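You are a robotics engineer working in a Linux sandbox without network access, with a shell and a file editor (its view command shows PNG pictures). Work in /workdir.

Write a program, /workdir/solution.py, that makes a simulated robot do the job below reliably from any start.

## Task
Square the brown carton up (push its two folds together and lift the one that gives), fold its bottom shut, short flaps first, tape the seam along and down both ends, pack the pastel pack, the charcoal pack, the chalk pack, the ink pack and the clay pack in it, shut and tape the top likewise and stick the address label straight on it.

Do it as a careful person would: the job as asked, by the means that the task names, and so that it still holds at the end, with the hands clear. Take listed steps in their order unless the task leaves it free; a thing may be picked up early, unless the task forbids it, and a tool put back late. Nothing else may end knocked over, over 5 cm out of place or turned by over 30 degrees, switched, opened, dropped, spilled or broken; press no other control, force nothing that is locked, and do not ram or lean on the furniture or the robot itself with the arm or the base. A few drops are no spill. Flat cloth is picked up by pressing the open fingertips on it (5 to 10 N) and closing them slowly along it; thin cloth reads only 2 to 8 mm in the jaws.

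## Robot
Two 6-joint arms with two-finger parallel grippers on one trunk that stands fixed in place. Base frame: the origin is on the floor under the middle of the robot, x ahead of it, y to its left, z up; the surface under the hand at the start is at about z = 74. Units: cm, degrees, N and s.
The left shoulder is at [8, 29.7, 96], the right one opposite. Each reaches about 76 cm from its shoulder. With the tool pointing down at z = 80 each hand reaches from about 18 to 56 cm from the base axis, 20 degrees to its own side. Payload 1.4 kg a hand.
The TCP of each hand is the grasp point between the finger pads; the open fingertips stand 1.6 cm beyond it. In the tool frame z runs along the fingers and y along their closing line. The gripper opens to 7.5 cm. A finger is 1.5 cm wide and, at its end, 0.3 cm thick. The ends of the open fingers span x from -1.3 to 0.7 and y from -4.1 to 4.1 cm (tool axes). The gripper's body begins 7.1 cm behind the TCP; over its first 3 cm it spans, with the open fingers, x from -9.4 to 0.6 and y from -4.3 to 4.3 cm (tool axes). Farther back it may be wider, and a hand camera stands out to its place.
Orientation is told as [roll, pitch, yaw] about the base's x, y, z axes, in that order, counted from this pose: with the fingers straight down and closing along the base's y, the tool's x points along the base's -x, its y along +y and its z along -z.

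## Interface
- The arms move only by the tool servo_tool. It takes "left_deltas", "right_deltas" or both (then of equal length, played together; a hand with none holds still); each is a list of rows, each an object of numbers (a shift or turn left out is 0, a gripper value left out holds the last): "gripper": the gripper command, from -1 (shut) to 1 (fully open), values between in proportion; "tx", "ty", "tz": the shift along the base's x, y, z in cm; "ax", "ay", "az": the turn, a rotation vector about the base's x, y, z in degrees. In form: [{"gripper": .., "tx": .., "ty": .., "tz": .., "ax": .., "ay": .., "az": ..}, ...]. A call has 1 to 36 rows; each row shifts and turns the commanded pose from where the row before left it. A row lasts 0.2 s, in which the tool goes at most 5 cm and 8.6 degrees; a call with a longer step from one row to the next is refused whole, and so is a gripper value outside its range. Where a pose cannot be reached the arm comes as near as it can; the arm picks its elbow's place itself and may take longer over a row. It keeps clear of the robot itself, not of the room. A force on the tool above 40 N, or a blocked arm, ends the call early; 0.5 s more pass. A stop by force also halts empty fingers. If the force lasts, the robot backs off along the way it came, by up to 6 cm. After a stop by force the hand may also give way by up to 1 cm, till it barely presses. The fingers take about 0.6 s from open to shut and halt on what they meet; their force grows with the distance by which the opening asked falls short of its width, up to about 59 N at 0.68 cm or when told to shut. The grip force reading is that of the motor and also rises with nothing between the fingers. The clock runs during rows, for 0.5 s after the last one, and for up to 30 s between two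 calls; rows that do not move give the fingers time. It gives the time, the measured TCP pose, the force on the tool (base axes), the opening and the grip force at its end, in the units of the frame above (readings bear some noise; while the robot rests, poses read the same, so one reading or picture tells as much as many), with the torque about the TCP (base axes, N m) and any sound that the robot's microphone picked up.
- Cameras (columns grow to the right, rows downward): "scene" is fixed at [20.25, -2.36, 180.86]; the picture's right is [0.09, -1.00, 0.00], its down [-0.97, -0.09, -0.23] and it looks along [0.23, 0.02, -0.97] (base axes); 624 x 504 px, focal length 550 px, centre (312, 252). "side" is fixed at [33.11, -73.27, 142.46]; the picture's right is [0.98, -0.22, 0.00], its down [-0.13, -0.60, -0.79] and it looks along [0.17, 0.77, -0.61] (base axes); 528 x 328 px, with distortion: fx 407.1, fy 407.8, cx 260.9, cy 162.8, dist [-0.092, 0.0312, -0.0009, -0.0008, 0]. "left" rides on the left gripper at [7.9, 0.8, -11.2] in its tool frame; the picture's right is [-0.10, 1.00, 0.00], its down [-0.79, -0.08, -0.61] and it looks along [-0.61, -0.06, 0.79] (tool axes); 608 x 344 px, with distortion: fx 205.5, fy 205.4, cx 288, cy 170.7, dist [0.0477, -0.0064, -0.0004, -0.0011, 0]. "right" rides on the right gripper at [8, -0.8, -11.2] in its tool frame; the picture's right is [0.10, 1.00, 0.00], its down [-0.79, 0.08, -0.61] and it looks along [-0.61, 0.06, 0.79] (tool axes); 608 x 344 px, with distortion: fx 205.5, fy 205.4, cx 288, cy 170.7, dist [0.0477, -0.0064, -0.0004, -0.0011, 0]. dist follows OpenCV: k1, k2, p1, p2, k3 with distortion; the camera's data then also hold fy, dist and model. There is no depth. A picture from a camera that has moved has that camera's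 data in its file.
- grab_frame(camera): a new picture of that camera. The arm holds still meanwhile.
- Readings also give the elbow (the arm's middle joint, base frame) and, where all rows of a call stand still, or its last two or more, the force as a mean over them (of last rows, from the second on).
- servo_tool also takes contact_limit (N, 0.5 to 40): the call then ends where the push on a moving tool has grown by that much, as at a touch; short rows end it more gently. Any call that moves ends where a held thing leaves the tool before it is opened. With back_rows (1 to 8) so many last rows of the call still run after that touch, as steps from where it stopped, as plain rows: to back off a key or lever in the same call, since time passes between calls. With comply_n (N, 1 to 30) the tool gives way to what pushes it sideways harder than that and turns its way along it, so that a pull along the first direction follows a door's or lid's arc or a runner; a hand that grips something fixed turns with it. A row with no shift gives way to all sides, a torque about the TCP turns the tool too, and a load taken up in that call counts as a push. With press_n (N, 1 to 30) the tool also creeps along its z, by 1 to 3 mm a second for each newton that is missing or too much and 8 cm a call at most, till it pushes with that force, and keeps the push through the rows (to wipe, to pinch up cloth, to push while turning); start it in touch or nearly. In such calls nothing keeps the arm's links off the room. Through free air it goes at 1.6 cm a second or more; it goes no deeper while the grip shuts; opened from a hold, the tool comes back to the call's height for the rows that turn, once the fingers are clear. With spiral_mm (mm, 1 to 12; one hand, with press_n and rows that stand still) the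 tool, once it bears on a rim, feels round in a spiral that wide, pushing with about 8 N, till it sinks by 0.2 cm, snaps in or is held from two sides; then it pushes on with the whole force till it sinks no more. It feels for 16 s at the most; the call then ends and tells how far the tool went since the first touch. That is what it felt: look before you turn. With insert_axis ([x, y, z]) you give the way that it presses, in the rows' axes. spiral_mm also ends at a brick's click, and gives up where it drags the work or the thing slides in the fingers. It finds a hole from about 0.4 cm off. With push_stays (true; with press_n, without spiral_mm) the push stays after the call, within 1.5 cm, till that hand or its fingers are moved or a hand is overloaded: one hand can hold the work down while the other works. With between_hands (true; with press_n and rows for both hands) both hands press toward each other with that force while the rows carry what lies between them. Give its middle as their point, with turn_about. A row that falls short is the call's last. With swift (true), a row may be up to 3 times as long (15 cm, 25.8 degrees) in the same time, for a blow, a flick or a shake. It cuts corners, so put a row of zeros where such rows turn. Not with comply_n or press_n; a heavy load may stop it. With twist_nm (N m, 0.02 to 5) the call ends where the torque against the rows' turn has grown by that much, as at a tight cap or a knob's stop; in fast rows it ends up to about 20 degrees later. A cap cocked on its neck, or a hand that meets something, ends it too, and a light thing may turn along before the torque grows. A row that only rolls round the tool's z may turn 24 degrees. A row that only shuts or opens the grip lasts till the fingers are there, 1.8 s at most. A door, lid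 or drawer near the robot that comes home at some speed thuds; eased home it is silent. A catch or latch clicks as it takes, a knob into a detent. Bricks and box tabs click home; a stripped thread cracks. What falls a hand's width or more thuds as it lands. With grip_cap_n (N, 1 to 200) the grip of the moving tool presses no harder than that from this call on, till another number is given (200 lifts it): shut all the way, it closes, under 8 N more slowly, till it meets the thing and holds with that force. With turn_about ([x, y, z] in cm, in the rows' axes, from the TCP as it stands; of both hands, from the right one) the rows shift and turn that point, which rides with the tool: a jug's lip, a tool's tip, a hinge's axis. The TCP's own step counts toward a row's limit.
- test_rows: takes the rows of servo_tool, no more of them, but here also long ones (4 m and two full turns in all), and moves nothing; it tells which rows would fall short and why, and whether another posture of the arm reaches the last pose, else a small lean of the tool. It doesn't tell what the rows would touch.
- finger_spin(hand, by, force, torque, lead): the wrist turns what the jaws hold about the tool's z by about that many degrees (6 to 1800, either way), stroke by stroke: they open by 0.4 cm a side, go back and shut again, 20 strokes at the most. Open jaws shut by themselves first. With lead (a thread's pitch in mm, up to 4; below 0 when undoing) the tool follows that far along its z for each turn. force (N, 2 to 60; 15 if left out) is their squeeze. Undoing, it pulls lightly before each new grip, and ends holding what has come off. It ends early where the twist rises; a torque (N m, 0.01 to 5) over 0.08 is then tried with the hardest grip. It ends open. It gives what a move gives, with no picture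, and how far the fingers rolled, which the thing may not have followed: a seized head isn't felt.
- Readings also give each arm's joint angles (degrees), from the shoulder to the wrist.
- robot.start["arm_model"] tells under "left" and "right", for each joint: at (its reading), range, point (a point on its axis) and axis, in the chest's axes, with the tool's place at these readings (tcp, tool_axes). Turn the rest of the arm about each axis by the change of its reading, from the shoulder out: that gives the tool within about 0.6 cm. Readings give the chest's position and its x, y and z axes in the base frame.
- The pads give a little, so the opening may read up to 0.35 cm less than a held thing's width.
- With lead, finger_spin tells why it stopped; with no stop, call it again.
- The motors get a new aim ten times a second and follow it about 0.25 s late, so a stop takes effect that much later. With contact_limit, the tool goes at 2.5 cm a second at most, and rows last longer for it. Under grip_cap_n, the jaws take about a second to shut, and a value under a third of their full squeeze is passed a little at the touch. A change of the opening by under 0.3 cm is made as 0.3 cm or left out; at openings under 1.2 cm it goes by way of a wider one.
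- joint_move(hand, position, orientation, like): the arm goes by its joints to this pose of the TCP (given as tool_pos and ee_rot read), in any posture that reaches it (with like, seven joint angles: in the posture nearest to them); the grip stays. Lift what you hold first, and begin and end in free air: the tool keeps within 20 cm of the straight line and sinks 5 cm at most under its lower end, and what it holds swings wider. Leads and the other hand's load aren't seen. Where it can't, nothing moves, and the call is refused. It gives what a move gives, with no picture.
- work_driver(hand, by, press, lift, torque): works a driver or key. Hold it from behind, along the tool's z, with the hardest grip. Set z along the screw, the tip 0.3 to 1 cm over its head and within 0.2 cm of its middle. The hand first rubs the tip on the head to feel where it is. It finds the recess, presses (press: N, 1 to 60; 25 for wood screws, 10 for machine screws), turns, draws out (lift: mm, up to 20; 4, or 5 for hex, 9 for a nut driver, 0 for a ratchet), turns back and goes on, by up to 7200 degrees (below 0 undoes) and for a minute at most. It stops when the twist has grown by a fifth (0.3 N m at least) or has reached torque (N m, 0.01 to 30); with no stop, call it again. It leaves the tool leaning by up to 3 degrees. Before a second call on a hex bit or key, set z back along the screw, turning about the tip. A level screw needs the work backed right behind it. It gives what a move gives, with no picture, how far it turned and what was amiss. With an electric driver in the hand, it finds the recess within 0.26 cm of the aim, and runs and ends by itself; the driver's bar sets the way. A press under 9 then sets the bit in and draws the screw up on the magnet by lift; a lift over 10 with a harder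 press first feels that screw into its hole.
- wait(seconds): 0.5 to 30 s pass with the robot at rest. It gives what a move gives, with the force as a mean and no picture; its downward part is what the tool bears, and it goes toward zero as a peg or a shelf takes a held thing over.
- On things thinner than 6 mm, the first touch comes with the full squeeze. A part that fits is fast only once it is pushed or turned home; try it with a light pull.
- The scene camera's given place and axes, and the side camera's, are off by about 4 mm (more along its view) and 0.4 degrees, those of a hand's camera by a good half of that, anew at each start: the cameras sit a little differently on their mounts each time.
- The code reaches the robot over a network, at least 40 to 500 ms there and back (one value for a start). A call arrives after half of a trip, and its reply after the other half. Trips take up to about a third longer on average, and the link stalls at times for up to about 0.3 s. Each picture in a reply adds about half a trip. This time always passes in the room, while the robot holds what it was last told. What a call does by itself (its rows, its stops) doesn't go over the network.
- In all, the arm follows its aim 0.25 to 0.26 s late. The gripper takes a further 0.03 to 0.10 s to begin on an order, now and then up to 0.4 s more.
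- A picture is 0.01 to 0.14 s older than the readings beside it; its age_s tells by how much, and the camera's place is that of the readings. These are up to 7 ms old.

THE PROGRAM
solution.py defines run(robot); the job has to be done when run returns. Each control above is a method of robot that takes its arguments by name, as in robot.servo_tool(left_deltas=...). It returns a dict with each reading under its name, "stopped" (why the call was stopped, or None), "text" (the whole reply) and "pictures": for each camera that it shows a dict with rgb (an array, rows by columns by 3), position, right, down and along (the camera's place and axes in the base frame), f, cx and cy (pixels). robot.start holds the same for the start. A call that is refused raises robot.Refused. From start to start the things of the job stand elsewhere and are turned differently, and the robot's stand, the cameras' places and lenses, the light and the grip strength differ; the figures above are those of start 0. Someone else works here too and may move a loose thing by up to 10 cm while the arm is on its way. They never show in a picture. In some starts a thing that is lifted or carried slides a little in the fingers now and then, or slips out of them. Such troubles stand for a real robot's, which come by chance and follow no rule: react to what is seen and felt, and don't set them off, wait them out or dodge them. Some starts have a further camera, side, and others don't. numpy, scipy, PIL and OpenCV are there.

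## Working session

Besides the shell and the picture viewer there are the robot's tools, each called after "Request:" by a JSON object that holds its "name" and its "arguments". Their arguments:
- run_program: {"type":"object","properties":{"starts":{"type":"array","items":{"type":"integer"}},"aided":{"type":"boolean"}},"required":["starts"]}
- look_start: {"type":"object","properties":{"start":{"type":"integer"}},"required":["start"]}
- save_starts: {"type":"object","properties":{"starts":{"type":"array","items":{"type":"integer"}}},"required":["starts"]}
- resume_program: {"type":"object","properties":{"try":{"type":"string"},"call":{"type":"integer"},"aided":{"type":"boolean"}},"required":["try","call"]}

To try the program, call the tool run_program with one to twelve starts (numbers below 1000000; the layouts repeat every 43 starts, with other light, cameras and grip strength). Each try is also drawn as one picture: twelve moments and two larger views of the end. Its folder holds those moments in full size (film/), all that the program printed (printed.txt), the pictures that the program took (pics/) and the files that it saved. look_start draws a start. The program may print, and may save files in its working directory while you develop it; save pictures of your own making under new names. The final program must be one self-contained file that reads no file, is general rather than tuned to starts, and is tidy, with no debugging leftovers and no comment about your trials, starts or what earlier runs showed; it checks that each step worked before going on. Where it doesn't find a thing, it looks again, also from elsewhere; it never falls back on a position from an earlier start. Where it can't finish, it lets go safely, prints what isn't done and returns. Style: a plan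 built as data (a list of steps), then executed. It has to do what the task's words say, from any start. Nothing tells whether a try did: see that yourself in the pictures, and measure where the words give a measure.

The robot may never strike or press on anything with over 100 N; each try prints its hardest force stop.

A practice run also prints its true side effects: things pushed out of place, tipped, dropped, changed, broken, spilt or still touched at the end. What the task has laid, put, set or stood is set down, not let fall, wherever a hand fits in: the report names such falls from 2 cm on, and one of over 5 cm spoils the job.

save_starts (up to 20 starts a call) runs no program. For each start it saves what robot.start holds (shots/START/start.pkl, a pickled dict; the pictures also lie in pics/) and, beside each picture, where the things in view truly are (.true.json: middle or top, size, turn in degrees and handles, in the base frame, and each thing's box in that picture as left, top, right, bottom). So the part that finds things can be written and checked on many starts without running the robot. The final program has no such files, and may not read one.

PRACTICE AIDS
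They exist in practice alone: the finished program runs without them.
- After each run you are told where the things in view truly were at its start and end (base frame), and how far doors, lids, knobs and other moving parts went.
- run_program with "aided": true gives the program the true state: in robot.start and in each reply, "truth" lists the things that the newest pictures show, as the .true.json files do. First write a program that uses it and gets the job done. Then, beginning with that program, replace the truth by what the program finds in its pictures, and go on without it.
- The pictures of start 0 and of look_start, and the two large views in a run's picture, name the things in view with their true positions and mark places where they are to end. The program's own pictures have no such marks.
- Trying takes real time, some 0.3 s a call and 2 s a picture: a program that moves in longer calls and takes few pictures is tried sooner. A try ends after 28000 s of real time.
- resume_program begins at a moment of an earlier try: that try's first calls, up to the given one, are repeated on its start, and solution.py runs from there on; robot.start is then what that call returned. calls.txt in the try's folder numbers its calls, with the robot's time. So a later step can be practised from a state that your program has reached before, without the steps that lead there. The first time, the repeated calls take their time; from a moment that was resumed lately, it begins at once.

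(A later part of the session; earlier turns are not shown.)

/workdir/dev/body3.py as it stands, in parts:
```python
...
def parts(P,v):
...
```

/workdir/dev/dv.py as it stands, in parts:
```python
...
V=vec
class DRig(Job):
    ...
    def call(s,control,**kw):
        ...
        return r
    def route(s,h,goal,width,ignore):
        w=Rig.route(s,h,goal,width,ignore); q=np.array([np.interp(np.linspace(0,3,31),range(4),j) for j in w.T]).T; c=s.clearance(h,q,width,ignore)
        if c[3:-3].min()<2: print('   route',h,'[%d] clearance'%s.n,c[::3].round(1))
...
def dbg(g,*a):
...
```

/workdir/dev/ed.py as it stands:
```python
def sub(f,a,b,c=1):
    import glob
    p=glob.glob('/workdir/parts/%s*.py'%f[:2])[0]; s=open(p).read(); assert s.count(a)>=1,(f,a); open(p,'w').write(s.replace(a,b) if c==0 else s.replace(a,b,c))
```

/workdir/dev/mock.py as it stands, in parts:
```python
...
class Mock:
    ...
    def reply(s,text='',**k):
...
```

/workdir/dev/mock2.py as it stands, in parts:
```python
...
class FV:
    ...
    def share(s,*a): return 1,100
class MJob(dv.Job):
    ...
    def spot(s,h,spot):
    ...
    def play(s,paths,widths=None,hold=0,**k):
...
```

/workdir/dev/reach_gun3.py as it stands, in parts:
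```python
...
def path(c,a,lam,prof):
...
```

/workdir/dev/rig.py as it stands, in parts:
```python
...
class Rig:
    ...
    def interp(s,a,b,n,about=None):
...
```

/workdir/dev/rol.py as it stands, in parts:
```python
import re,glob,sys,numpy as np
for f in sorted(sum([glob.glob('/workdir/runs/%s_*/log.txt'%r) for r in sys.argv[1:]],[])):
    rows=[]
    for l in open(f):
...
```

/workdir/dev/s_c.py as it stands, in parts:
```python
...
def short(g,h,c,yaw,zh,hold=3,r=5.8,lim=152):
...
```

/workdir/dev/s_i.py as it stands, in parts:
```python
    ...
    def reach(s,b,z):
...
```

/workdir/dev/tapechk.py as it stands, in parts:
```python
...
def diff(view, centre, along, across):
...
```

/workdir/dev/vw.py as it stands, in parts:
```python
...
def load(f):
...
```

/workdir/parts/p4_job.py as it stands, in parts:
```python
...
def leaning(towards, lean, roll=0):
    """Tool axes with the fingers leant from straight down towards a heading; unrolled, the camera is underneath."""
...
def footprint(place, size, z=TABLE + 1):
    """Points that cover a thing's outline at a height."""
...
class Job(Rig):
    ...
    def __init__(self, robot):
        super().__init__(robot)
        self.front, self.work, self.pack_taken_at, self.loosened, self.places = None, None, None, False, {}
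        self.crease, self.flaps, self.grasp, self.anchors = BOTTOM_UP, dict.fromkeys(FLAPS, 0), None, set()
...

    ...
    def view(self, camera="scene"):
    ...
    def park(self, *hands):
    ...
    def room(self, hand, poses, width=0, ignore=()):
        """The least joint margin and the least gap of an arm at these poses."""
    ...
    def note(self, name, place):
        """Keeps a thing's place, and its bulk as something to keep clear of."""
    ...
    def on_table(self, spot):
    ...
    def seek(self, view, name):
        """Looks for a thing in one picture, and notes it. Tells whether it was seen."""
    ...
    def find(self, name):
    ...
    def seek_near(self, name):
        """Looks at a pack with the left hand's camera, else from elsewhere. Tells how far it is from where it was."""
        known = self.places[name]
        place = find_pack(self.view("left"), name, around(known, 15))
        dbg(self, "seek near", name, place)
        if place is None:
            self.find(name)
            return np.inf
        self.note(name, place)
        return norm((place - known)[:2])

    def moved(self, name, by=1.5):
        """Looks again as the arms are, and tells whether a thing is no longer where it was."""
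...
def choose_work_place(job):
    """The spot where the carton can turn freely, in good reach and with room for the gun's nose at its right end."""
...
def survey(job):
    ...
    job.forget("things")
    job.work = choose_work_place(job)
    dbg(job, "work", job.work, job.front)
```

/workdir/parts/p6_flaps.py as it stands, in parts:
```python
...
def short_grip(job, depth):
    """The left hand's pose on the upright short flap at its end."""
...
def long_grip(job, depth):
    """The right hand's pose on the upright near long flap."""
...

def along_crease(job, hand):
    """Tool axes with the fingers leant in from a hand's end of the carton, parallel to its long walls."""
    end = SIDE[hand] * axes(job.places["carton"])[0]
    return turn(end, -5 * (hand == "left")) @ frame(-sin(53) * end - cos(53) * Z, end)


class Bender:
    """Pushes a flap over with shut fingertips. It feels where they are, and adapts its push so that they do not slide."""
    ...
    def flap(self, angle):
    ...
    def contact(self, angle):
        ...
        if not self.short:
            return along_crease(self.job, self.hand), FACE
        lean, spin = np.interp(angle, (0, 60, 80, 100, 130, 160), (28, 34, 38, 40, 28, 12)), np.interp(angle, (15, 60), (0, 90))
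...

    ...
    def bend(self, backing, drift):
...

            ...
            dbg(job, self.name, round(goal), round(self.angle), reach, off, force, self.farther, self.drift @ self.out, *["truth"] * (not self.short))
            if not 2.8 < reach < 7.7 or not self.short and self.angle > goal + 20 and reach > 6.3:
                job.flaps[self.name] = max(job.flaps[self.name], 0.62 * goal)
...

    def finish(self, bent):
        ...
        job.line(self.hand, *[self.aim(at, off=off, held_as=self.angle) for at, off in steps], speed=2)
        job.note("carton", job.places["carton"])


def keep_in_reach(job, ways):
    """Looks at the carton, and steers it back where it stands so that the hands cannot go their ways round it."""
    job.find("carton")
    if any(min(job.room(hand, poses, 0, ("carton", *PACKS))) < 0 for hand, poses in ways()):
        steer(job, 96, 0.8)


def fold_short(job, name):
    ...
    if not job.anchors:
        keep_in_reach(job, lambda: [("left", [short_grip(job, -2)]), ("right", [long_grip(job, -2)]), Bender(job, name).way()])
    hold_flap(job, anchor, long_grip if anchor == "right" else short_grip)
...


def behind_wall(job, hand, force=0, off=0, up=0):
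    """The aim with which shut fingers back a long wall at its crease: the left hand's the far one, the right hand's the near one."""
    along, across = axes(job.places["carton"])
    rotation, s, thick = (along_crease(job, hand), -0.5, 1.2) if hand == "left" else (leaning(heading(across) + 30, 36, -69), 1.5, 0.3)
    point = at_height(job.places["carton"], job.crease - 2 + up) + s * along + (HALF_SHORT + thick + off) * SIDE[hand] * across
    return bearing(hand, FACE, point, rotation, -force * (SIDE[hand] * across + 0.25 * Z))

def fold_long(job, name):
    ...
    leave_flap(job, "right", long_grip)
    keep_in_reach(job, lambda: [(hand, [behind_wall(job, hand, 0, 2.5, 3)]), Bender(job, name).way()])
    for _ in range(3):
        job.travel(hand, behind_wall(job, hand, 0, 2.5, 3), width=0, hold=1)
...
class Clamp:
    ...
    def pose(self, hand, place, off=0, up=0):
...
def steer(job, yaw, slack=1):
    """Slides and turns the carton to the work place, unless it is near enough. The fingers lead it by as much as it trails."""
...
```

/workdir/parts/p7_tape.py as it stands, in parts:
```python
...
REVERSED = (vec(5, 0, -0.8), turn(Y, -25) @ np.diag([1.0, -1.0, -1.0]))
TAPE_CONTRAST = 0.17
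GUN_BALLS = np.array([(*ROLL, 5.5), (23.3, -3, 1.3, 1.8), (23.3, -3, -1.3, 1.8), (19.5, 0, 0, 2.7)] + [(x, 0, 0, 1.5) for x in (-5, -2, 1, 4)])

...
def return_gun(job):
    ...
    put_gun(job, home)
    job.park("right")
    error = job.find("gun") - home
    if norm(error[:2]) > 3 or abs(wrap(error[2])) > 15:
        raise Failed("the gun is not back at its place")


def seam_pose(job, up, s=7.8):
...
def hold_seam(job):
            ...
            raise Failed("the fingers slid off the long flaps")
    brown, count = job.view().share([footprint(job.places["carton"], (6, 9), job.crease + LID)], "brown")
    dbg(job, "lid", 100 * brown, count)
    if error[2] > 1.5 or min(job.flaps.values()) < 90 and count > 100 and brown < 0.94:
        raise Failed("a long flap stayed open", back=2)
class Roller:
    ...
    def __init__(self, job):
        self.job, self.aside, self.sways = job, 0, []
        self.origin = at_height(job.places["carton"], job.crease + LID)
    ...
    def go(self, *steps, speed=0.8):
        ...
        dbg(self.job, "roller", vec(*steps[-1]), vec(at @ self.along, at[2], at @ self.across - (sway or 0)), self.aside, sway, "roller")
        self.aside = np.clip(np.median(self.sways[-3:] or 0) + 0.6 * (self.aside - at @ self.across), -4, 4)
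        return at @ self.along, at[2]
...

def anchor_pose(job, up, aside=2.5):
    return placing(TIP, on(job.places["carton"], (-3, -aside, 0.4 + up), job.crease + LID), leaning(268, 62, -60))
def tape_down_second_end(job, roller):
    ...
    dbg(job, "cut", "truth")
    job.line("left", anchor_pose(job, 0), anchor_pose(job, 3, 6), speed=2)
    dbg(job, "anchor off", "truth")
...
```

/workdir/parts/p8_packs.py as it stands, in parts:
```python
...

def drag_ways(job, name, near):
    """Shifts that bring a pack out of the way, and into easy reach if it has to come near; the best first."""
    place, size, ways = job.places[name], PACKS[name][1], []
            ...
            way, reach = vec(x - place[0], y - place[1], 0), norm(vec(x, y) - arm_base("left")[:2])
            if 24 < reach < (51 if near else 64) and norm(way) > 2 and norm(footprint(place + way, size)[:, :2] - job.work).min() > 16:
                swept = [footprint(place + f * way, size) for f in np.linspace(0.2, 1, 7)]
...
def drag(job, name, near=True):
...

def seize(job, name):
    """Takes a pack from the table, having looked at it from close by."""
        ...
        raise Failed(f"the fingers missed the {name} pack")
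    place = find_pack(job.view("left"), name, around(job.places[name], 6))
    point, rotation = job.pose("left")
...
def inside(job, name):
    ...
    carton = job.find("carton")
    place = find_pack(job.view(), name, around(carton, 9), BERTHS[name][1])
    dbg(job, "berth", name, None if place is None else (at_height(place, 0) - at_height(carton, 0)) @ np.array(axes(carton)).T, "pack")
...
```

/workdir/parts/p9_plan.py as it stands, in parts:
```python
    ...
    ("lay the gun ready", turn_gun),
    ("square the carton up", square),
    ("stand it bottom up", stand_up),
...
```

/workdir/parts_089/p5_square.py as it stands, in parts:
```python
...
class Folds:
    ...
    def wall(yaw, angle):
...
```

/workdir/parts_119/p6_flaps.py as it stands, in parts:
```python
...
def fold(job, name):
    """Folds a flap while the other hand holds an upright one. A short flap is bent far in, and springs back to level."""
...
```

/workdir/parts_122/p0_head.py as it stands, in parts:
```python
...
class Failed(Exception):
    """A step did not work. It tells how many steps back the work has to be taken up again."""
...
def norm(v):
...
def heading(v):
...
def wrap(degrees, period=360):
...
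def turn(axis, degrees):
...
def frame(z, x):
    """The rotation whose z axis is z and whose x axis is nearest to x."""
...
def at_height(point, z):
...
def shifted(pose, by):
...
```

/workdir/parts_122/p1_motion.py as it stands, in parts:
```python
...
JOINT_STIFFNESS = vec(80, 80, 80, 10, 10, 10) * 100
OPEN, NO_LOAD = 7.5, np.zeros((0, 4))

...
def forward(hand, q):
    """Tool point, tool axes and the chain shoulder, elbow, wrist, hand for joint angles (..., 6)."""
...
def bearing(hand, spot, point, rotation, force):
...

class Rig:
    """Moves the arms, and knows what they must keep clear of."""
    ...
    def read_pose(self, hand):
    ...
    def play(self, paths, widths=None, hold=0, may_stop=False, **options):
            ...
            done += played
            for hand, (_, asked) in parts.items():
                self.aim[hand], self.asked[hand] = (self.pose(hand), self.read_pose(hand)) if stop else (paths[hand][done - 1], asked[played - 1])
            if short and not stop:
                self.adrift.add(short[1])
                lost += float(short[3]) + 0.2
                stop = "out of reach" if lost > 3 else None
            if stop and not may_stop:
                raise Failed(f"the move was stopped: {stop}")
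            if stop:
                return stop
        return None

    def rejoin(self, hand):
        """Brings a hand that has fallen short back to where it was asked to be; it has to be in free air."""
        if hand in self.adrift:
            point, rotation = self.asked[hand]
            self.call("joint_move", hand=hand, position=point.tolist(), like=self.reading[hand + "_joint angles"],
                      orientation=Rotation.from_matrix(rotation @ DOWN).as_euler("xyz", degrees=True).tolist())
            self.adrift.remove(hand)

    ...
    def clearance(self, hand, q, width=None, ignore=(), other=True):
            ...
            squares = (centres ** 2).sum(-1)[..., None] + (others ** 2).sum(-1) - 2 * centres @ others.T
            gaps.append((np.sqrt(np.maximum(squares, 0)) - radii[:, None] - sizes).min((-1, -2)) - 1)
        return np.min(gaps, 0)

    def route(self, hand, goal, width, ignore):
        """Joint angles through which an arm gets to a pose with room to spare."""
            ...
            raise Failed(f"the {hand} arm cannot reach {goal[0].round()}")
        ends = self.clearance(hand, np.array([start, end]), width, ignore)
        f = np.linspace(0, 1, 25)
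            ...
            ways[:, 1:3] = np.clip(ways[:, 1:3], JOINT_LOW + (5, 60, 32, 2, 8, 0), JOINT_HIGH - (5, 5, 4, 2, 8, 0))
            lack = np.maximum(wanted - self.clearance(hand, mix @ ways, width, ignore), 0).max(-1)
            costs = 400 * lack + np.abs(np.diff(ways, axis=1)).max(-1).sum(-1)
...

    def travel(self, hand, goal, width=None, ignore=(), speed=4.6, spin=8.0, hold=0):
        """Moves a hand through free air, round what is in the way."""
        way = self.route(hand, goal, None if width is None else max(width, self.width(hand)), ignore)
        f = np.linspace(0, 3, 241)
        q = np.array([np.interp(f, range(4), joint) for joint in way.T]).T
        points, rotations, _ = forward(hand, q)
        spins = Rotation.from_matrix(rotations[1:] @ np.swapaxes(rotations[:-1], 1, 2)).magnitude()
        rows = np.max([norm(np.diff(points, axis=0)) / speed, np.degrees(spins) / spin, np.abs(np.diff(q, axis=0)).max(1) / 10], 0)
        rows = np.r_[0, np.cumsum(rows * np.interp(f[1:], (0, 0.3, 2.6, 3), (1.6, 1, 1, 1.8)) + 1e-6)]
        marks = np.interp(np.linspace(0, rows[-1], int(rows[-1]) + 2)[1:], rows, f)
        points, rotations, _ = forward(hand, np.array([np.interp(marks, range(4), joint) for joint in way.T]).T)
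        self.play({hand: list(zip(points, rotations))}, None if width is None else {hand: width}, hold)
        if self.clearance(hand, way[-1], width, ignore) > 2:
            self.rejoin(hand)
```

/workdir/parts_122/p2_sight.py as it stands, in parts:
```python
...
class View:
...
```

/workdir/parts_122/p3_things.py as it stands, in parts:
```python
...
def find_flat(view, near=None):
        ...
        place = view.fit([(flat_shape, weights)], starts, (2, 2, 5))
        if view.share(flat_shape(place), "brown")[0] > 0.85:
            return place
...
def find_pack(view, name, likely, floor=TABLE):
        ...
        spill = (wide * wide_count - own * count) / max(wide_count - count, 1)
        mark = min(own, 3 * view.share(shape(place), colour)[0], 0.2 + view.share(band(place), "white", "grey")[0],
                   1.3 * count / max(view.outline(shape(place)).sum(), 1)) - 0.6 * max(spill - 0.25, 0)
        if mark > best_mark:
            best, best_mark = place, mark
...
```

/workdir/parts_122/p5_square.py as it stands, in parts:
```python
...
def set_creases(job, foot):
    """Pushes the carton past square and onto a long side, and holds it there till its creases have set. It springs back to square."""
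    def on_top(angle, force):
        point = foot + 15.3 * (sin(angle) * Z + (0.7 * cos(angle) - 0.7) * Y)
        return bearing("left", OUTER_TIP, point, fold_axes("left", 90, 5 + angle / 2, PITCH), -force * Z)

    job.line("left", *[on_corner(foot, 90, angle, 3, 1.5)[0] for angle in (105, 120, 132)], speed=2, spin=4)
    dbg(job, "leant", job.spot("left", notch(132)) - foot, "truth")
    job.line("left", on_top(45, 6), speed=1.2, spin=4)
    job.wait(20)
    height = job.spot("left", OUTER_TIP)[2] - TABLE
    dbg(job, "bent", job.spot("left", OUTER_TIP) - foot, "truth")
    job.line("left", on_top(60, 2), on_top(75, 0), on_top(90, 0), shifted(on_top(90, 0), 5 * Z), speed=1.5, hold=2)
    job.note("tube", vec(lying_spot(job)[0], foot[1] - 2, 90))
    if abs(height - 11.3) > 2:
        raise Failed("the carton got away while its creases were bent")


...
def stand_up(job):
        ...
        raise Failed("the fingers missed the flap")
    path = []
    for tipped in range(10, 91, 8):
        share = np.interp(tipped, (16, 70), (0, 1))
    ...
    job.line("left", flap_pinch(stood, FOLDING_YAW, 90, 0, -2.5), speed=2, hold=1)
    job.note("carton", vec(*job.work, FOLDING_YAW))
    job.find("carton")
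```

View /workdir/v/m.png

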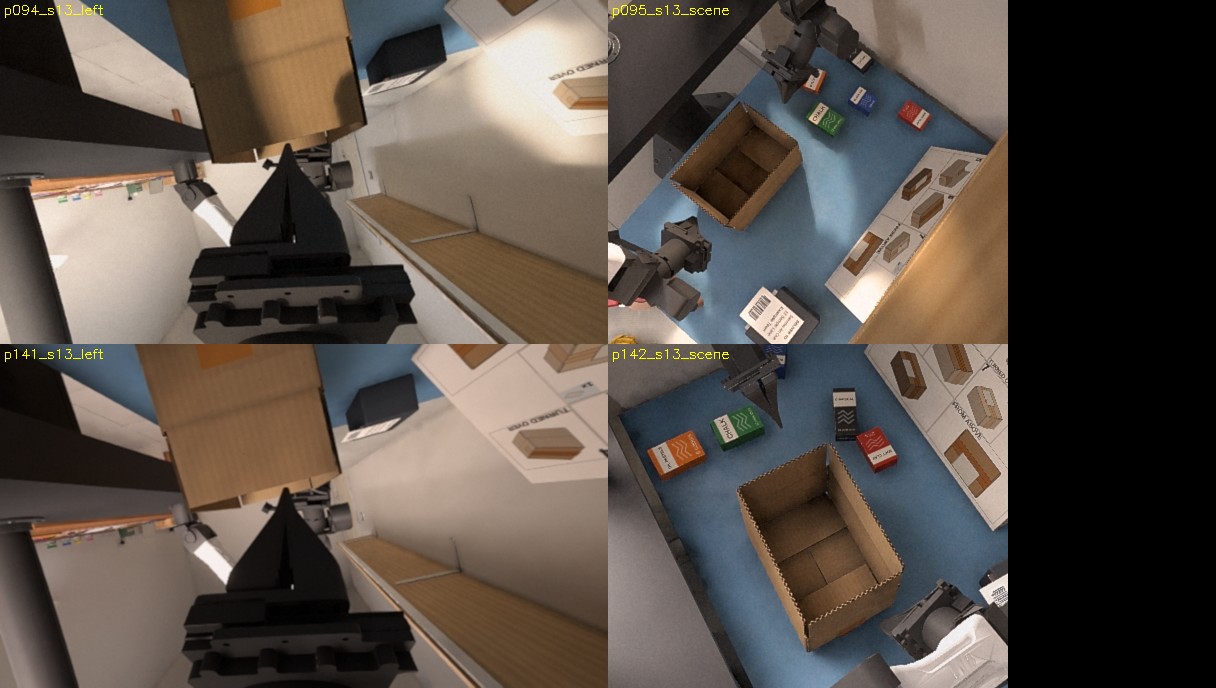

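```bash
cd /workdir; R=runs/123_start13; ls $R/*_s15_left.png | tr '\n' ' '; cd dev; cat cmap.py; cat vw.py
```

```text
runs/123_start13/p106_s15_left.png runs/123_start13/p109_s15_left.png runs/123_start13/p112_s15_left.png runs/123_start13/p115_s15_left.png runs/123_start13/p118_s15_left.png runs/123_start13/p121_s15_left.png runs/123_start13/p124_s15_left.png runs/123_start13/p127_s15_left.png runs/123_start13/p130_s15_left.png runs/123_start13/p133_s15_left.png runs/123_start13/p136_s15_left.png runs/123_start13/p137_s15_left.png runs/123_start13/p140_s15_left.png runs/123_start13/p145_s15_left.png runs/123_start13/p146_s15_left.png from vw import *
PAL=np.array([(120,170,220),(128,128,128),(140,90,40),(255,140,0),(255,255,0),(255,0,0),(0,200,0),(0,0,255),(30,30,30),(255,255,255),(255,0,255)],np.uint8)
ims=[]
for f in sys.argv[2:]:
    v,D,r=load(f); im=v.rgb.copy()
    if 'flat' in D['places']:
        m=v.outline(flat_shape(D['places']['flat'])); c,_=cv2.findContours(m,cv2.RETR_LIST,cv2.CHAIN_APPROX_NONE); cv2.drawContours(im,c,-1,(255,0,0),1)
    ims.append(np.hstack([im,PAL[v.colours]]))
W=max(i.shape[1] for i in ims)
cv2.imwrite(sys.argv[1],np.vstack([np.pad(i,((0,0),(0,W-i.shape[1]),(0,0))) for i in ims])[:,:,::-1])
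"""views of saved pictures"""
from dv import *
import dv
class FR(Rig):
    def __init__(s,D): s.reading=D['r']; s.errors=D['errors']; s.load=dict.fromkeys(SIDE,NO_LOAD)
def load(f):
    D=pickle.load(open(f if f.startswith('/') else glob.glob('/workdir/runs/'+f+'*.pkl')[0],'rb')); r=FR(D); cam=[c for c in('left','right','scene','side') if c in os.path.basename(f if f.startswith('/') else glob.glob('/workdir/runs/'+f+'*.pkl')[0]).split('_')[-1]][0]
    v=View(D['P'],r,compose(r.pose(cam),undo(r.read_pose(cam))) if cam in SIDE else UNMOVED); return v,D,r
def tc(D):
    T={t['name']:t for t in D['truth']}; g=type('G',(),{'truth':T}); c,yaw,sh,fl=true_carton(g,T); return V(*c[:2],yaw,sh) if c is not None else None
```

```bash
cd /workdir/dev; python3 cmap.py ../v/a.png 123_start13/p106 123_start13/p115 123_start13/p137 123_start13/p114
```

```text
(no output)
```

View /workdir/v/a.png

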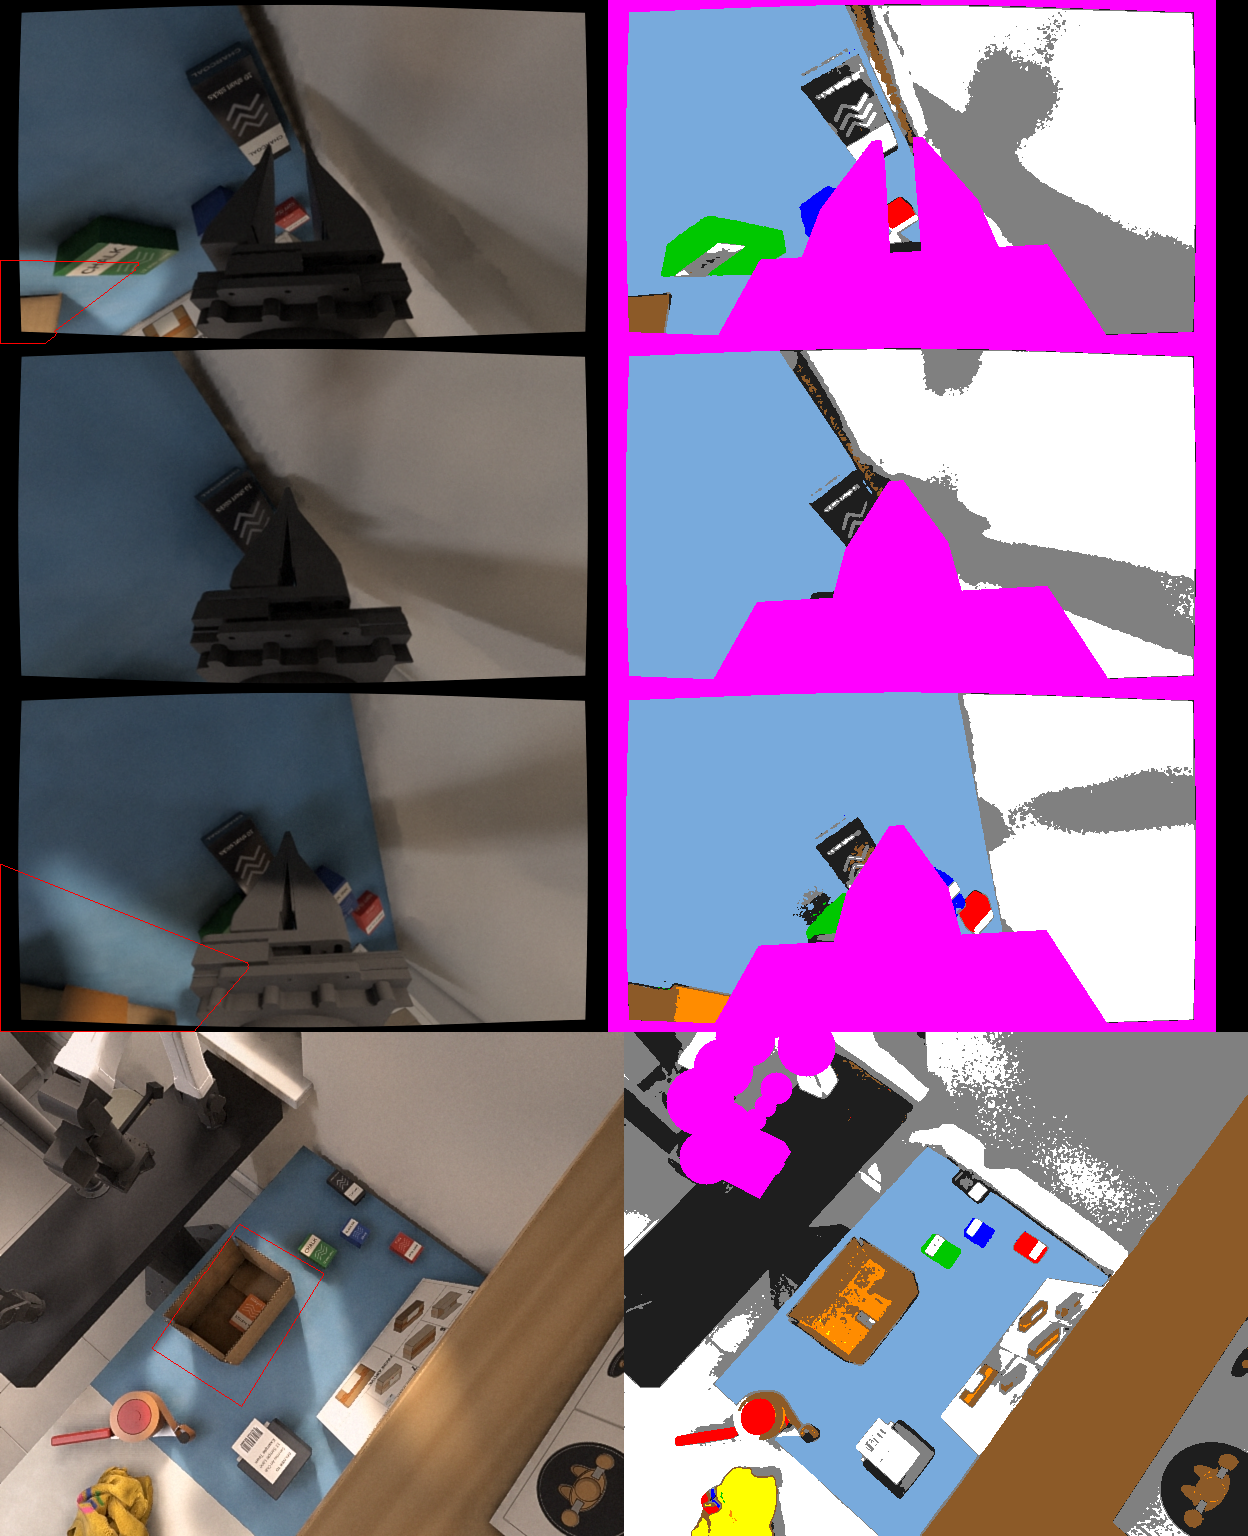

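```bash
cd /workdir/dev; export OMP_NUM_THREADS=1; cat > pk.py <<'E'
"""find_pack on all near pictures of runs: error against truth"""
from vw import *
import dv
def one(f):
    v,D,r=load(f); st=int(f.split('_s')[-1][:2]); 
    if not 14<=st<=18: return
    name=list(PACKS)[st-14]; T={t['name']:t for t in D['truth'] or []}.get(name+' pack')
    if T is None or T['foot_top_z'][0]>74.3: return
    t=V(*T['centre'][:2],T['yaw']+90); p=dv.find_pack(v,name,around(D['places'][name],15))
    return f[14:-9],name,D['r']['left_width'],None if p is None else V(*(p-t)[:2],wrap(p[2]-t[2],180)).round(1)
if __name__=='__main__':
    for run in sys.argv[1:]:
        for f in sorted(glob.glob('/workdir/runs/%s*/p*_s1[4-8]_left.pkl'%run)):
            o=one(f)
            if o: print(*o)
E
python3 pk.py 123_start13 123_start22; cat > /tmp/d.py <<'E'
import sys; sys.path.insert(0,'/workdir/dev')
from vw import *
for n in (106,109,115,137,140):
    v,D,r=load('123_start13/p%d'%n); name='charcoal'; colour,size=PACKS[name]; T={t['name']:t for t in D['truth']}[name+' pack']; t=V(*T['centre'][:2],T['yaw']+90)
    shape=lambda p,g=0:[corners(standing(p,size+(g,g,0)))]
    (own,count),(wide,wc)=(v.share(shape(t,g),colour,'white','grey') for g in(0,2.4))
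    print(n,t,'spots',np.round(v.spots(TABLE+size[2],4,colour)[:4],1).tolist(),'own %.2f dark %.2f vis %.2f spill %.2f'%(own,v.share(shape(t),colour)[0],count/v.outline(shape(t)).sum(),(wide*wc-own*count)/(wc-count)))
E
python3 /tmp/d.py
```

```text
123_start13/p099_s14 pastel 7.49 [-0.4  0.7 -0.3]
123_start13/p100_s14 pastel 5.56 [-0.3  1.2  9.1]
123_start13/p106_s15 charcoal 2.62 None
123_start13/p109_s15 charcoal 0.0 None
123_start13/p112_s15 charcoal 0.0 None
123_start13/p115_s15 charcoal 0.0 [ -4.3   4.3 -54.9]
123_start13/p118_s15 charcoal 0.0 None
123_start13/p121_s15 charcoal 0.0 None
123_start13/p124_s15 charcoal 0.0 None
123_start13/p127_s15 charcoal 0.0 None
123_start13/p130_s15 charcoal 0.0 None
123_start13/p133_s15 charcoal 0.0 None
123_start13/p136_s15 charcoal 0.0 [ -2.5   4.1 -87. ]
123_start13/p137_s15 charcoal 0.0 None
123_start13/p140_s15 charcoal 6.58 None
123_start13/p145_s15 charcoal 6.61 [0.3 0.8 1. ]
123_start13/p146_s15 charcoal 4.17 [ 0.8  0.4 -1.1]
123_start13/p153_s16 chalk 7.46 [-0.1  0.8 -0.7]
123_start13/p154_s16 chalk 5.18 [-0.2  0.8 -0.1]
123_start13/p160_s17 ink 6.79 [-0.1  0.9  0.2]
123_start13/p161_s17 ink 4.13 [-0.1  0.9  1. ]
123_start13/p167_s18 clay 0.1 [-0.1  1.   1. ]
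123_start13/p168_s18 clay 0.1 [-0.   0.8 -0.4]
123_start13/p169_s18 clay 7.1 [-0.3  1.   0.1]
123_start13/p170_s18 clay 4.44 [-0.2  0.9  0.9]
123_start22/p145_s14 pastel 0.0 [ 0.4  0.6 -0.4]
123_start22/p146_s14 pastel 0.0 [0.3 0.8 0.2]
123_start22/p147_s14 pastel 7.48 [ 0.1  0.6 -0.1]
123_start22/p148_s14 pastel 5.7 [ 0.1  0.5 -0.6]
123_start22/p154_s15 charcoal 6.51 [ 0.4  0.3 -0.4]
123_start22/p155_s15 charcoal 3.94 [ 0.3  0.3 -0.8]
123_start22/p161_s16 chalk 7.51 [ 0.3  0.6 -0.2]
123_start22/p162_s16 chalk 5.18 [ 0.1  0.4 -0.8]
123_start22/p168_s17 ink 2.08 [ 0.3  0.7 -0.6]
123_start22/p169_s17 ink 0.0 [ 0.5  0.4 -0.5]
123_start22/p170_s17 ink 6.78 [ 0.5  0.6 -0.6]
123_start22/p171_s17 ink 4.13 [ 0.4  0.6 -1.2]
123_start22/p177_s18 clay 7.13 [ 0.6  0.1 -0.6]
123_start22/p178_s18 clay 4.51 [ 0.8  0.2 -0.8]
106 [39.7 39.9 -3. ] spots [[78.2, 34.5], [74.2, 33.0], [36.3, 39.7]] own 0.67 dark 0.38 vis 0.89 spill 0.20
109 [39.7 39.9 -3. ] spots [[36.4, 39.7]] own 0.66 dark 0.30 vis 0.93 spill 0.18
115 [39.7 39.9 -3. ] spots [[36.7, 41.4]] own 0.66 dark 0.52 vis 0.57 spill 0.16
137 [39.2 26.1 -3. ] spots [[36.0, 25.7]] own 0.64 dark 0.44 vis 0.58 spill 0.11
140 [39.2 26.1 -3. ] spots [[72.8, 22.8], [75.6, 27.5]] own 0.72 dark 0.06 vis 1.00 spill 0.21
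```

```bash
cd /workdir; cp -r parts parts_123; cd dev; export OMP_NUM_THREADS=1; cat > /tmp/e1.py <<'E'
import sys; sys.path.insert(0,'/workdir/dev')
from ed import sub
# ---- motion
sub('p1','''out of reach.*?row (\\d+):.*?short by ([\\d.]+) cm", reply["text"])''','''out of reach.*?row (\\d+):.*?short by ([\\d.]+) cm and ([\\d.]+)", reply["text"])''')
sub('p1','''                lost += float(short[3]) + 0.2
                stop = "out of reach" if lost > 3 else None''','''                lost += float(short[3]) + float(short[4]) / 5 + 0.2
                stop = OUT_OF_REACH if lost > 3 or "other arm" in short[0] else None
                if stop:
                    self.halt(*paths)''')
sub('p1','''            for hand, (_, asked) in parts.items():
                self.aim[hand], self.asked[hand] = (self.pose(hand), self.read_pose(hand)) if stop else (paths[hand][done - 1], asked[played - 1])
            if short and not stop:''','''            for hand, (_, asked) in parts.items():
                self.aim[hand], self.asked[hand] = paths[hand][done - 1], asked[played - 1]
            if short and not stop:''')
sub('p1','''                if stop:
                    self.halt(*paths)
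            if stop and not may_stop:
                raise Failed(f"the move was stopped: {stop}")
            if stop:
                return stop
''','''            if stop:
                for hand in paths:
                    self.aim[hand], self.asked[hand] = self.pose(hand), self.read_pose(hand)
                if may_stop:
                    return stop
                raise Failed(f"the move was stopped: {stop}")
''')
sub('p1','''OPEN, NO_LOAD = 7.5, np.zeros((0, 4))''','''OPEN, NO_LOAD, OUT_OF_REACH = 7.5, np.zeros((0, 4)), "out of reach"''')
sub('p1','''            self.call("joint_move", hand=hand, position=point.tolist(), like=self.reading[hand + "_joint angles"],
                      orientation=Rotation.from_matrix(rotation @ DOWN).as_euler("xyz", degrees=True).tolist())
            self.adrift.remove(hand)''','''            with suppress(self.robot.Refused):
                self.call("joint_move", hand=hand, position=point.tolist(), like=self.reading[hand + "_joint angles"],
                          orientation=Rotation.from_matrix(rotation @ DOWN).as_euler("xyz", degrees=True).tolist())
                self.adrift.remove(hand)''')
sub('p0','import re\n','import re\nfrom contextlib import suppress\n')
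sub('p1','.min((-1, -2)) - 1)','.min((-1, -2)) - 3.5)')
sub('p1','''    def travel(self, hand, goal, width=None, ignore=(), speed=4.6, spin=8.0, hold=0):
        """Moves a hand through free air, round what is in the way."""
        way = self.route(hand, goal, None if width is None else max(width, self.width(hand)), ignore)
        f = np.linspace(0, 3, 241)
        q = np.array([np.interp(f, range(4), joint) for joint in way.T]).T
        points, rotations, _ = forward(hand, q)
        spins = Rotation.from_matrix(rotations[1:] @ np.swapaxes(rotations[:-1], 1, 2)).magnitude()
        rows = np.max([norm(np.diff(points, axis=0)) / speed, np.degrees(spins) / spin, np.abs(np.diff(q, axis=0)).max(1) / 10], 0)
        rows = np.r_[0, np.cumsum(rows * np.interp(f[1:], (0, 0.3, 2.6, 3), (1.6, 1, 1, 1.8)) + 1e-6)]
        marks = np.interp(np.linspace(0, rows[-1], int(rows[-1]) + 2)[1:], rows, f)
        points, rotations, _ = forward(hand, np.array([np.interp(marks, range(4), joint) for joint in way.T]).T)
        self.play({hand: list(zip(points, rotations))}, None if width is None else {hand: width}, hold)
        if self.clearance(hand, way[-1], width, ignore) > 2:
            self.rejoin(hand)''','''    def travel(self, hand, goal, width=None, hold=0):
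        """Moves a hand through free air, round what is in the way."""
        for _ in range(3):
            way = self.route(hand, goal, None if width is None else max(width, self.width(hand)))
            stop = self.play({hand: paced(hand, way)}, None if width is None else {hand: width}, hold, may_stop=True)
            if stop != OUT_OF_REACH:
                break
        if stop:
            raise Failed(f"the move was stopped: {stop}")
        if self.clearance(hand, way[-1], width) > 2:
            self.rejoin(hand)''')
sub('p1','''class Rig:''','''def paced(hand, way):
    """A pose for each row of a way through four sets of joint angles, slower at its ends."""
    f = np.linspace(0, 3, 241)
    q = np.array([np.interp(f, range(4), joint) for joint in way.T]).T
    points, rotations, _ = forward(hand, q)
    spins = Rotation.from_matrix(rotations[1:] @ np.swapaxes(rotations[:-1], 1, 2)).magnitude()
    rows = np.max([norm(np.diff(points, axis=0)) / 4.6, np.degrees(spins) / 8, np.abs(np.diff(q, axis=0)).max(1) / 10], 0)
    rows = np.r_[0, np.cumsum(rows * np.interp(f[1:], (0, 0.3, 2.6, 3), (1.6, 1, 1, 1.8)) + 1e-6)]
    marks = np.interp(np.linspace(0, rows[-1], int(rows[-1]) + 2)[1:], rows, f)
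    return list(zip(*forward(hand, np.array([np.interp(marks, range(4), joint) for joint in way.T]).T)[:2]))


class Rig:''')
sub('p1','def route(self, hand, goal, width, ignore):','def route(self, hand, goal, width):')
sub('p1','np.array([start, end]), width, ignore)','np.array([start, end]), width)')
sub('p1','mix @ ways, width, ignore)','mix @ ways, width)')
# ---- finders
sub('p3','''        if view.share(flat_shape(place), "brown")[0] > 0.85:''','''        rim = np.vstack([footprint(place, size)[sides] for size, sides in (((43, 20), [0, 1, 2, 12, 13, 14]), ((30, 31), np.arange(15) % 3 != 1))])
        if view.share(flat_shape(place), "brown")[0] > 0.85 and np.mean(view.colour_at(rim) == "brown") < 0.2:''')
sub('p3','''        rim = np.vstack([footprint(place, size)[sides] for size, sides in (((43, 20), [0, 1, 2, 12, 13, 14]), ((30, 31), np.arange(15) % 3 != 1))])
''','''        rim = on(place, [(21.5 * side, 4 * i, 1) for side in (-1, 1) for i in range(-2, 3)]
                 + [(5 * i, 15.5 * side, 1) for side in (-1, 1) for i in range(-3, 4)], TABLE)
''')
sub('p3','''        mark = min(own, 3 * view.share(shape(place), colour)[0], 0.2 + view.share(band(place), "white", "grey")[0],
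                   1.3 * count / max(view.outline(shape(place)).sum(), 1)) - 0.6 * max(spill - 0.25, 0)
        if mark > best_mark:''','''        mark = min(own, 3 * view.share(shape(place), colour)[0], 0.2 + view.share(band(place), "white", "grey")[0],
                   1.3 * count / max(view.outline(shape(place)).sum(), 1)) - 0.6 * max(spill - 0.25, 0)
        if mark > best_mark and all(likely(on(place, (side * size[0] / 2, 0, 0))[:2]) for side in (-1, 1)):''')
sub('p4','''        """Looks at a pack with the left hand's camera, else from elsewhere. Tells how far it is from where it was."""
        known = self.places[name]
        place = find_pack(self.view("left"), name, around(known, 15))
        dbg(self, "seek near", name, place)
        if place is None:
            self.find(name)
            return np.inf
        self.note(name, place)
        return norm((place - known)[:2])
''','''        """Looks at a pack with the left hand's camera, else from elsewhere. Tells how far it is from where it was."""
        known, here = self.places[name], self.aim["left"]
        place = find_pack(self.view("left"), name, lambda spot: around(known, 18)(spot) and self.on_table(spot))
        dbg(self, "seek near", name, place)
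        if place is None:
            self.park("left")
            place = self.find(name)
            self.travel("left", here, hold=1)
        self.note(name, place)
        return norm((place - known)[:2])
''')
sub('p8','around(job.places[name], 6))','around(job.places[name], 8))')
sub('p8','around(carton, 9)','around(carton, 11)')
# ---- creases
sub('p5','''    def on_top(angle, force):
        point = foot + 15.3 * (sin(angle) * Z + (0.7 * cos(angle) - 0.7) * Y)
        return bearing("left", OUTER_TIP, point, fold_axes("left", 90, 5 + angle / 2, PITCH), -force * Z)

''','''    def on_top(aside, z, angle, force):
        return bearing("left", OUTER_TIP, at_height(foot - aside * Y, z), fold_axes("left", 90, 5 + angle / 2, PITCH), -force * Z)

    job.places["tube"] = vec(lying_spot(job)[0], foot[1] - 3, 90)
''')
sub('p5','''    job.line("left", on_top(45, 6), speed=1.2, spin=4)
    job.wait(20)
    height = job.spot("left", OUTER_TIP)[2] - TABLE
    dbg(job, "bent", job.spot("left", OUTER_TIP) - foot, "truth")
    job.line("left", on_top(60, 2), on_top(75, 0), on_top(90, 0), shifted(on_top(90, 0), 5 * Z), speed=1.5, hold=2)
    job.note("tube", vec(lying_spot(job)[0], foot[1] - 2, 90))
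    if abs(height - 11.3) > 2:
        raise Failed("the carton got away while its creases were bent")
''','''    for aside in (0, 2, 3.5, 4.5, 5, 6, 7, 8, 9):
        job.line("left", on_top(aside, job.spot("left", OUTER_TIP)[2] - 0.5, 45, 6), speed=1.2, spin=4, hold=1)
        dbg(job, "tipping", aside, job.spot("left", OUTER_TIP) - foot, job.force("left"))
        if job.spot("left", OUTER_TIP)[2] < TABLE + 12:
            break
    job.wait(20)
    tip = job.spot("left", OUTER_TIP)
    dbg(job, "bent", tip - foot, "truth")
    rising = [on_top(10.7 + (foot[1] - tip[1] - 10.7) * cos(angle) / cos(45), max(foot[2] + 15.3 * sin(angle), tip[2]), angle, force)
              for angle, force in ((60, 2), (75, 0), (90, 0))]
    job.line("left", *rising, shifted(rising[-1], 5 * Z), speed=1.5, hold=2)
    job.note("tube", vec(lying_spot(job)[0], tip[1], 90))
    if tip[2] < TABLE + 9:
        raise Failed("the carton got away while its creases were bent")
''')
sub('p5','''    job.park("right")
    for _ in range(3):
        place = job.places["tube"]''','''    job.park("right")
    if "carton" in job.places and not job.seek(job.view(), "tube"):
        job.find("carton")
        return
    for _ in range(3):
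        place = job.places["tube"]''')
sub('p5','''    path = []
    for tipped''','''    job.places["carton"], path = vec(*job.work, FOLDING_YAW), []
    for tipped''')
sub('p5','''job.note("carton", vec(*job.work, FOLDING_YAW))''','''job.note("carton", job.places["carton"])''')
# ---- room for the left fold
sub('p8','''def drag_ways(job, name, near):
    """Shifts that bring a pack out of the way, and into easy reach if it has to come near; the best first."""''','''def drag_ways(job, name, near):
    """Shifts that bring a pack out of the way, and into easy reach if it has to come near; the best first."""''')
sub('p8','''            if 24 < reach < (51 if near else 64) and norm(way) > 2 and norm(footprint(place + way, size)[:, :2] - job.work).min() > 16:''',
'''            if 24 < reach < (51 if near else 64) and norm(way) > 2 and all(
                    norm(footprint(place + way, size)[:, :2] - spot).min() > room for spot, room in job.kept_free):''')
sub('p4','''    job.work = choose_work_place(job)
''','''    job.work = choose_work_place(job)
    job.kept_free = [(job.work, 16)]
''')
sub('p4','''self.front, self.work, self.pack_taken_at, self.loosened, self.places = None, None, None, False, {}''','''self.front, self.work, self.pack_taken_at, self.loosened, self.places, self.kept_free = None, None, None, False, {}, []''')
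sub('p8','''def seize(job, name):''','''def clear_left_fold(job):
    """Draws aside the packs that would keep the left hand from its fold."""
    place = choose_flat_place(job)
    job.kept_free = [(job.work, 16), (on(place, (22, 0, 0))[:2], 7)]
    for name in PACKS:
        if fold_room(job, place)[0] > fold_room(job, place, name)[0] + 1.5:
            with suppress(Failed):
                drag(job, name, near=False)
    job.kept_free.pop()


def seize(job, name):''')
sub('p9','''    ("square the carton up", square),''','''    ("make room at the carton's left fold", clear_left_fold),
    ("square the carton up", square),''')
# ---- long flaps
sub('p6','''def along_crease(job, hand):
    """Tool axes with the fingers leant in from a hand's end of the carton, parallel to its long walls."""
    end = SIDE[hand] * axes(job.places["carton"])[0]
    return turn(end, -5 * (hand == "left")) @ frame(-sin(53) * end - cos(53) * Z, end)
''','''def at_long_wall(job, hand):
    """The tool's axes and the spot of it that touches. The left hand leans in along the far wall, the right one against the near wall."""
    along, across = axes(job.places["carton"])
    if hand == "left":
        return turn(along, -5) @ frame(-sin(53) * along - cos(53) * Z, along), FACE
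    return leaning(heading(across), 36, 85), TIP
''')
sub('p6','return along_crease(self.job, self.hand), FACE','return at_long_wall(self.job, self.hand)')
sub('p6','''if not 2.8 < reach < 7.7 or not self.short and self.angle > goal + 20 and reach > 6.3:''','''if not 2.8 < reach < 7.7 or not self.short and self.angle > 102:''')
sub('p6','''    rotation, s, thick = (along_crease(job, hand), -0.5, 1.2) if hand == "left" else (leaning(heading(across) + 30, 36, -69), 1.5, 0.3)
''','''    (rotation, spot), (s, thick) = at_long_wall(job, hand), ((-0.5, 1.2) if hand == "left" else (1, 0.3))
''')
sub('p6','return bearing(hand, FACE, point, rotation, -force * (SIDE','return bearing(hand, spot, point, rotation, -force * (SIDE')
sub('p6','''    keep_in_reach(job, lambda: [(hand, [behind_wall(job, hand, 0, 2.5, 3)]), Bender(job, name).way()])
''','''    steer(job, TAPING_YAW, 1.2 if name == "far" else 1.8)
''')
sub('p6','''def keep_in_reach(job, ways):
    """Looks at the carton, and steers it back where it stands so that the hands cannot go their ways round it."""
    job.find("carton")
    if any(min(job.room(hand, poses, 0, ("carton", *PACKS))) < 0 for hand, poses in ways()):
        steer(job, 96, 0.8)
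''','''def keep_in_reach(job, name):
    """Looks at the carton, and steers it back if it stands so that the hands cannot hold it and fold a short flap."""
    job.find("carton")
    ways = [("left", [short_grip(job, -2)]), ("right", [long_grip(job, -2)]), Bender(job, name).way()]
    if any(min(job.room(hand, poses, 0, ("carton", *PACKS))) < 0 for hand, poses in ways):
        steer(job, 96, 0.8)
''')
sub('p6','''keep_in_reach(job, lambda: [("left", [short_grip(job, -2)]), ("right", [long_grip(job, -2)]), Bender(job, name).way()])''','keep_in_reach(job, name)')
# ---- tape
sub('p7','''    brown, count = job.view().share([footprint(job.places["carton"], (6, 9), job.crease + LID)], "brown")''','''    gap = on(job.places["carton"], [(s, b, LID) for s in (-3.4, 0) for b in (-4.5, 4.5)], job.crease)
    brown, count = job.view().share([gap], "brown")''')
sub('p7','count > 100 and brown < 0.94','count > 200 and brown < 0.7')
sub('p7','def anchor_pose(job, up, aside=2.5):','def anchor_pose(job, up, aside=4.2):')
sub('p7','anchor_pose(job, 3, 6), speed=2','anchor_pose(job, 3, 7.5), speed=2')
sub('p7','self.job, self.aside, self.sways = job, 0, []','self.job, self.aside, self.sways = job, USUAL_SWAY, []')
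sub('p7','self.sways[-3:] or 0','self.sways[-3:] or USUAL_SWAY')
sub('p7','TAPE_CONTRAST = 0.17\n','USUAL_SWAY = 1.2\n')
E
python3 /tmp/e1.py; grep -n "ignore" ../parts/p[4-9]* | grep travel; sed -i 's/def route(s,h,goal,width,ignore):/def route(s,h,goal,width):/; s/w=Rig.route(s,h,goal,width,ignore)/w=Rig.route(s,h,goal,width)/; s/c=s.clearance(h,q,width,ignore)/c=s.clearance(h,q,width)/' dv.py; grep -h "short by" ../runs/12*/log.txt | sed -E 's/.*\(row/(row/' | sort | uniq | awk '{print $(NF-6),$(NF-5),$(NF-3),$(NF-2),$NF}' | sort | uniq -c | head -5
cat > /tmp/d.py <<'E'
import sys; sys.path.insert(0,'/workdir/dev')
from vw import *
def tones(view,centre,along,across):
    T=[]
    for aside in (0,-5,5):
        seen = view.outline([centre + aside * across + np.array([(0.6 * a * along + b * across) for a in (-1, 1) for b in (-1, 1)])]) > 0
        seen &= view.colours != HIDDEN
        T.append(np.log(np.median(view.rgb[seen], 0) + 4) if seen.sum() > 5 else np.full(3, np.nan))
    return T[0]-(T[1]+T[2])/2
for f in sorted(glob.glob('/workdir/runs/12[0-3]*/p*_s13_left.pkl')):
    v,D,r=load(f); p=D['places']['carton']; a,b=axes(p); print(f[14:-4])
    c=np.array([tones(v,V(*p[:2],z)+HALF_LONG*a,Z,b) for z in np.arange(75.5,91,1.5)]); print(' r-b',(100*(c[:,0]-c[:,2])).round(),'\n r',(100*c[:,0]).round())
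for f in ['123_start4/p089','123_start22/p261']:
    v,D,r=load(f); p=D['places']['carton']; a,b=axes(p); z=91.85 if '4/' in f else 84.45
    c=np.array([tones(v,V(*p[:2],z)+s*a,a,b) for s in range(-9,10,2)]); print(f,(100*c.T).round())
E
python3 /tmp/d.py
```

```text
      1 short by cm and degrees)
     20 short by cm and degrees)']
123_start13/p094_s13_left
 r-b [nan nan nan 17.  6.  5.  5.  5.  4.  3.  3.] 
 r [nan nan nan 39. 39. 38. 36. 34. 32. 33. 10.]
123_start22/p141_s13_left
 r-b [nan nan nan  3.  5.  5. 22. 21.  2.  1.  2.] 
 r [nan nan nan  4.  9.  9. 26. 25.  4.  8.  9.]
123_start4/p089 [[16. 15. 16. 17. 19. 20. 19. 19. 18. 17.]
 [ 9.  9. 10. 12. 14. 15. 15. 14. 12. 10.]
 [10. 10. 12. 14. 18. 20. 20. 19. 15.  8.]]
123_start22/p261 [[  7.   7.   6.   6.   7.   6.   5.   4.   5.   4.]
 [-10. -10. -11. -11. -11. -12. -16. -17. -18. -18.]
 [-42. -40. -41. -39. -41. -47. -54. -59. -66. -70.]]
```

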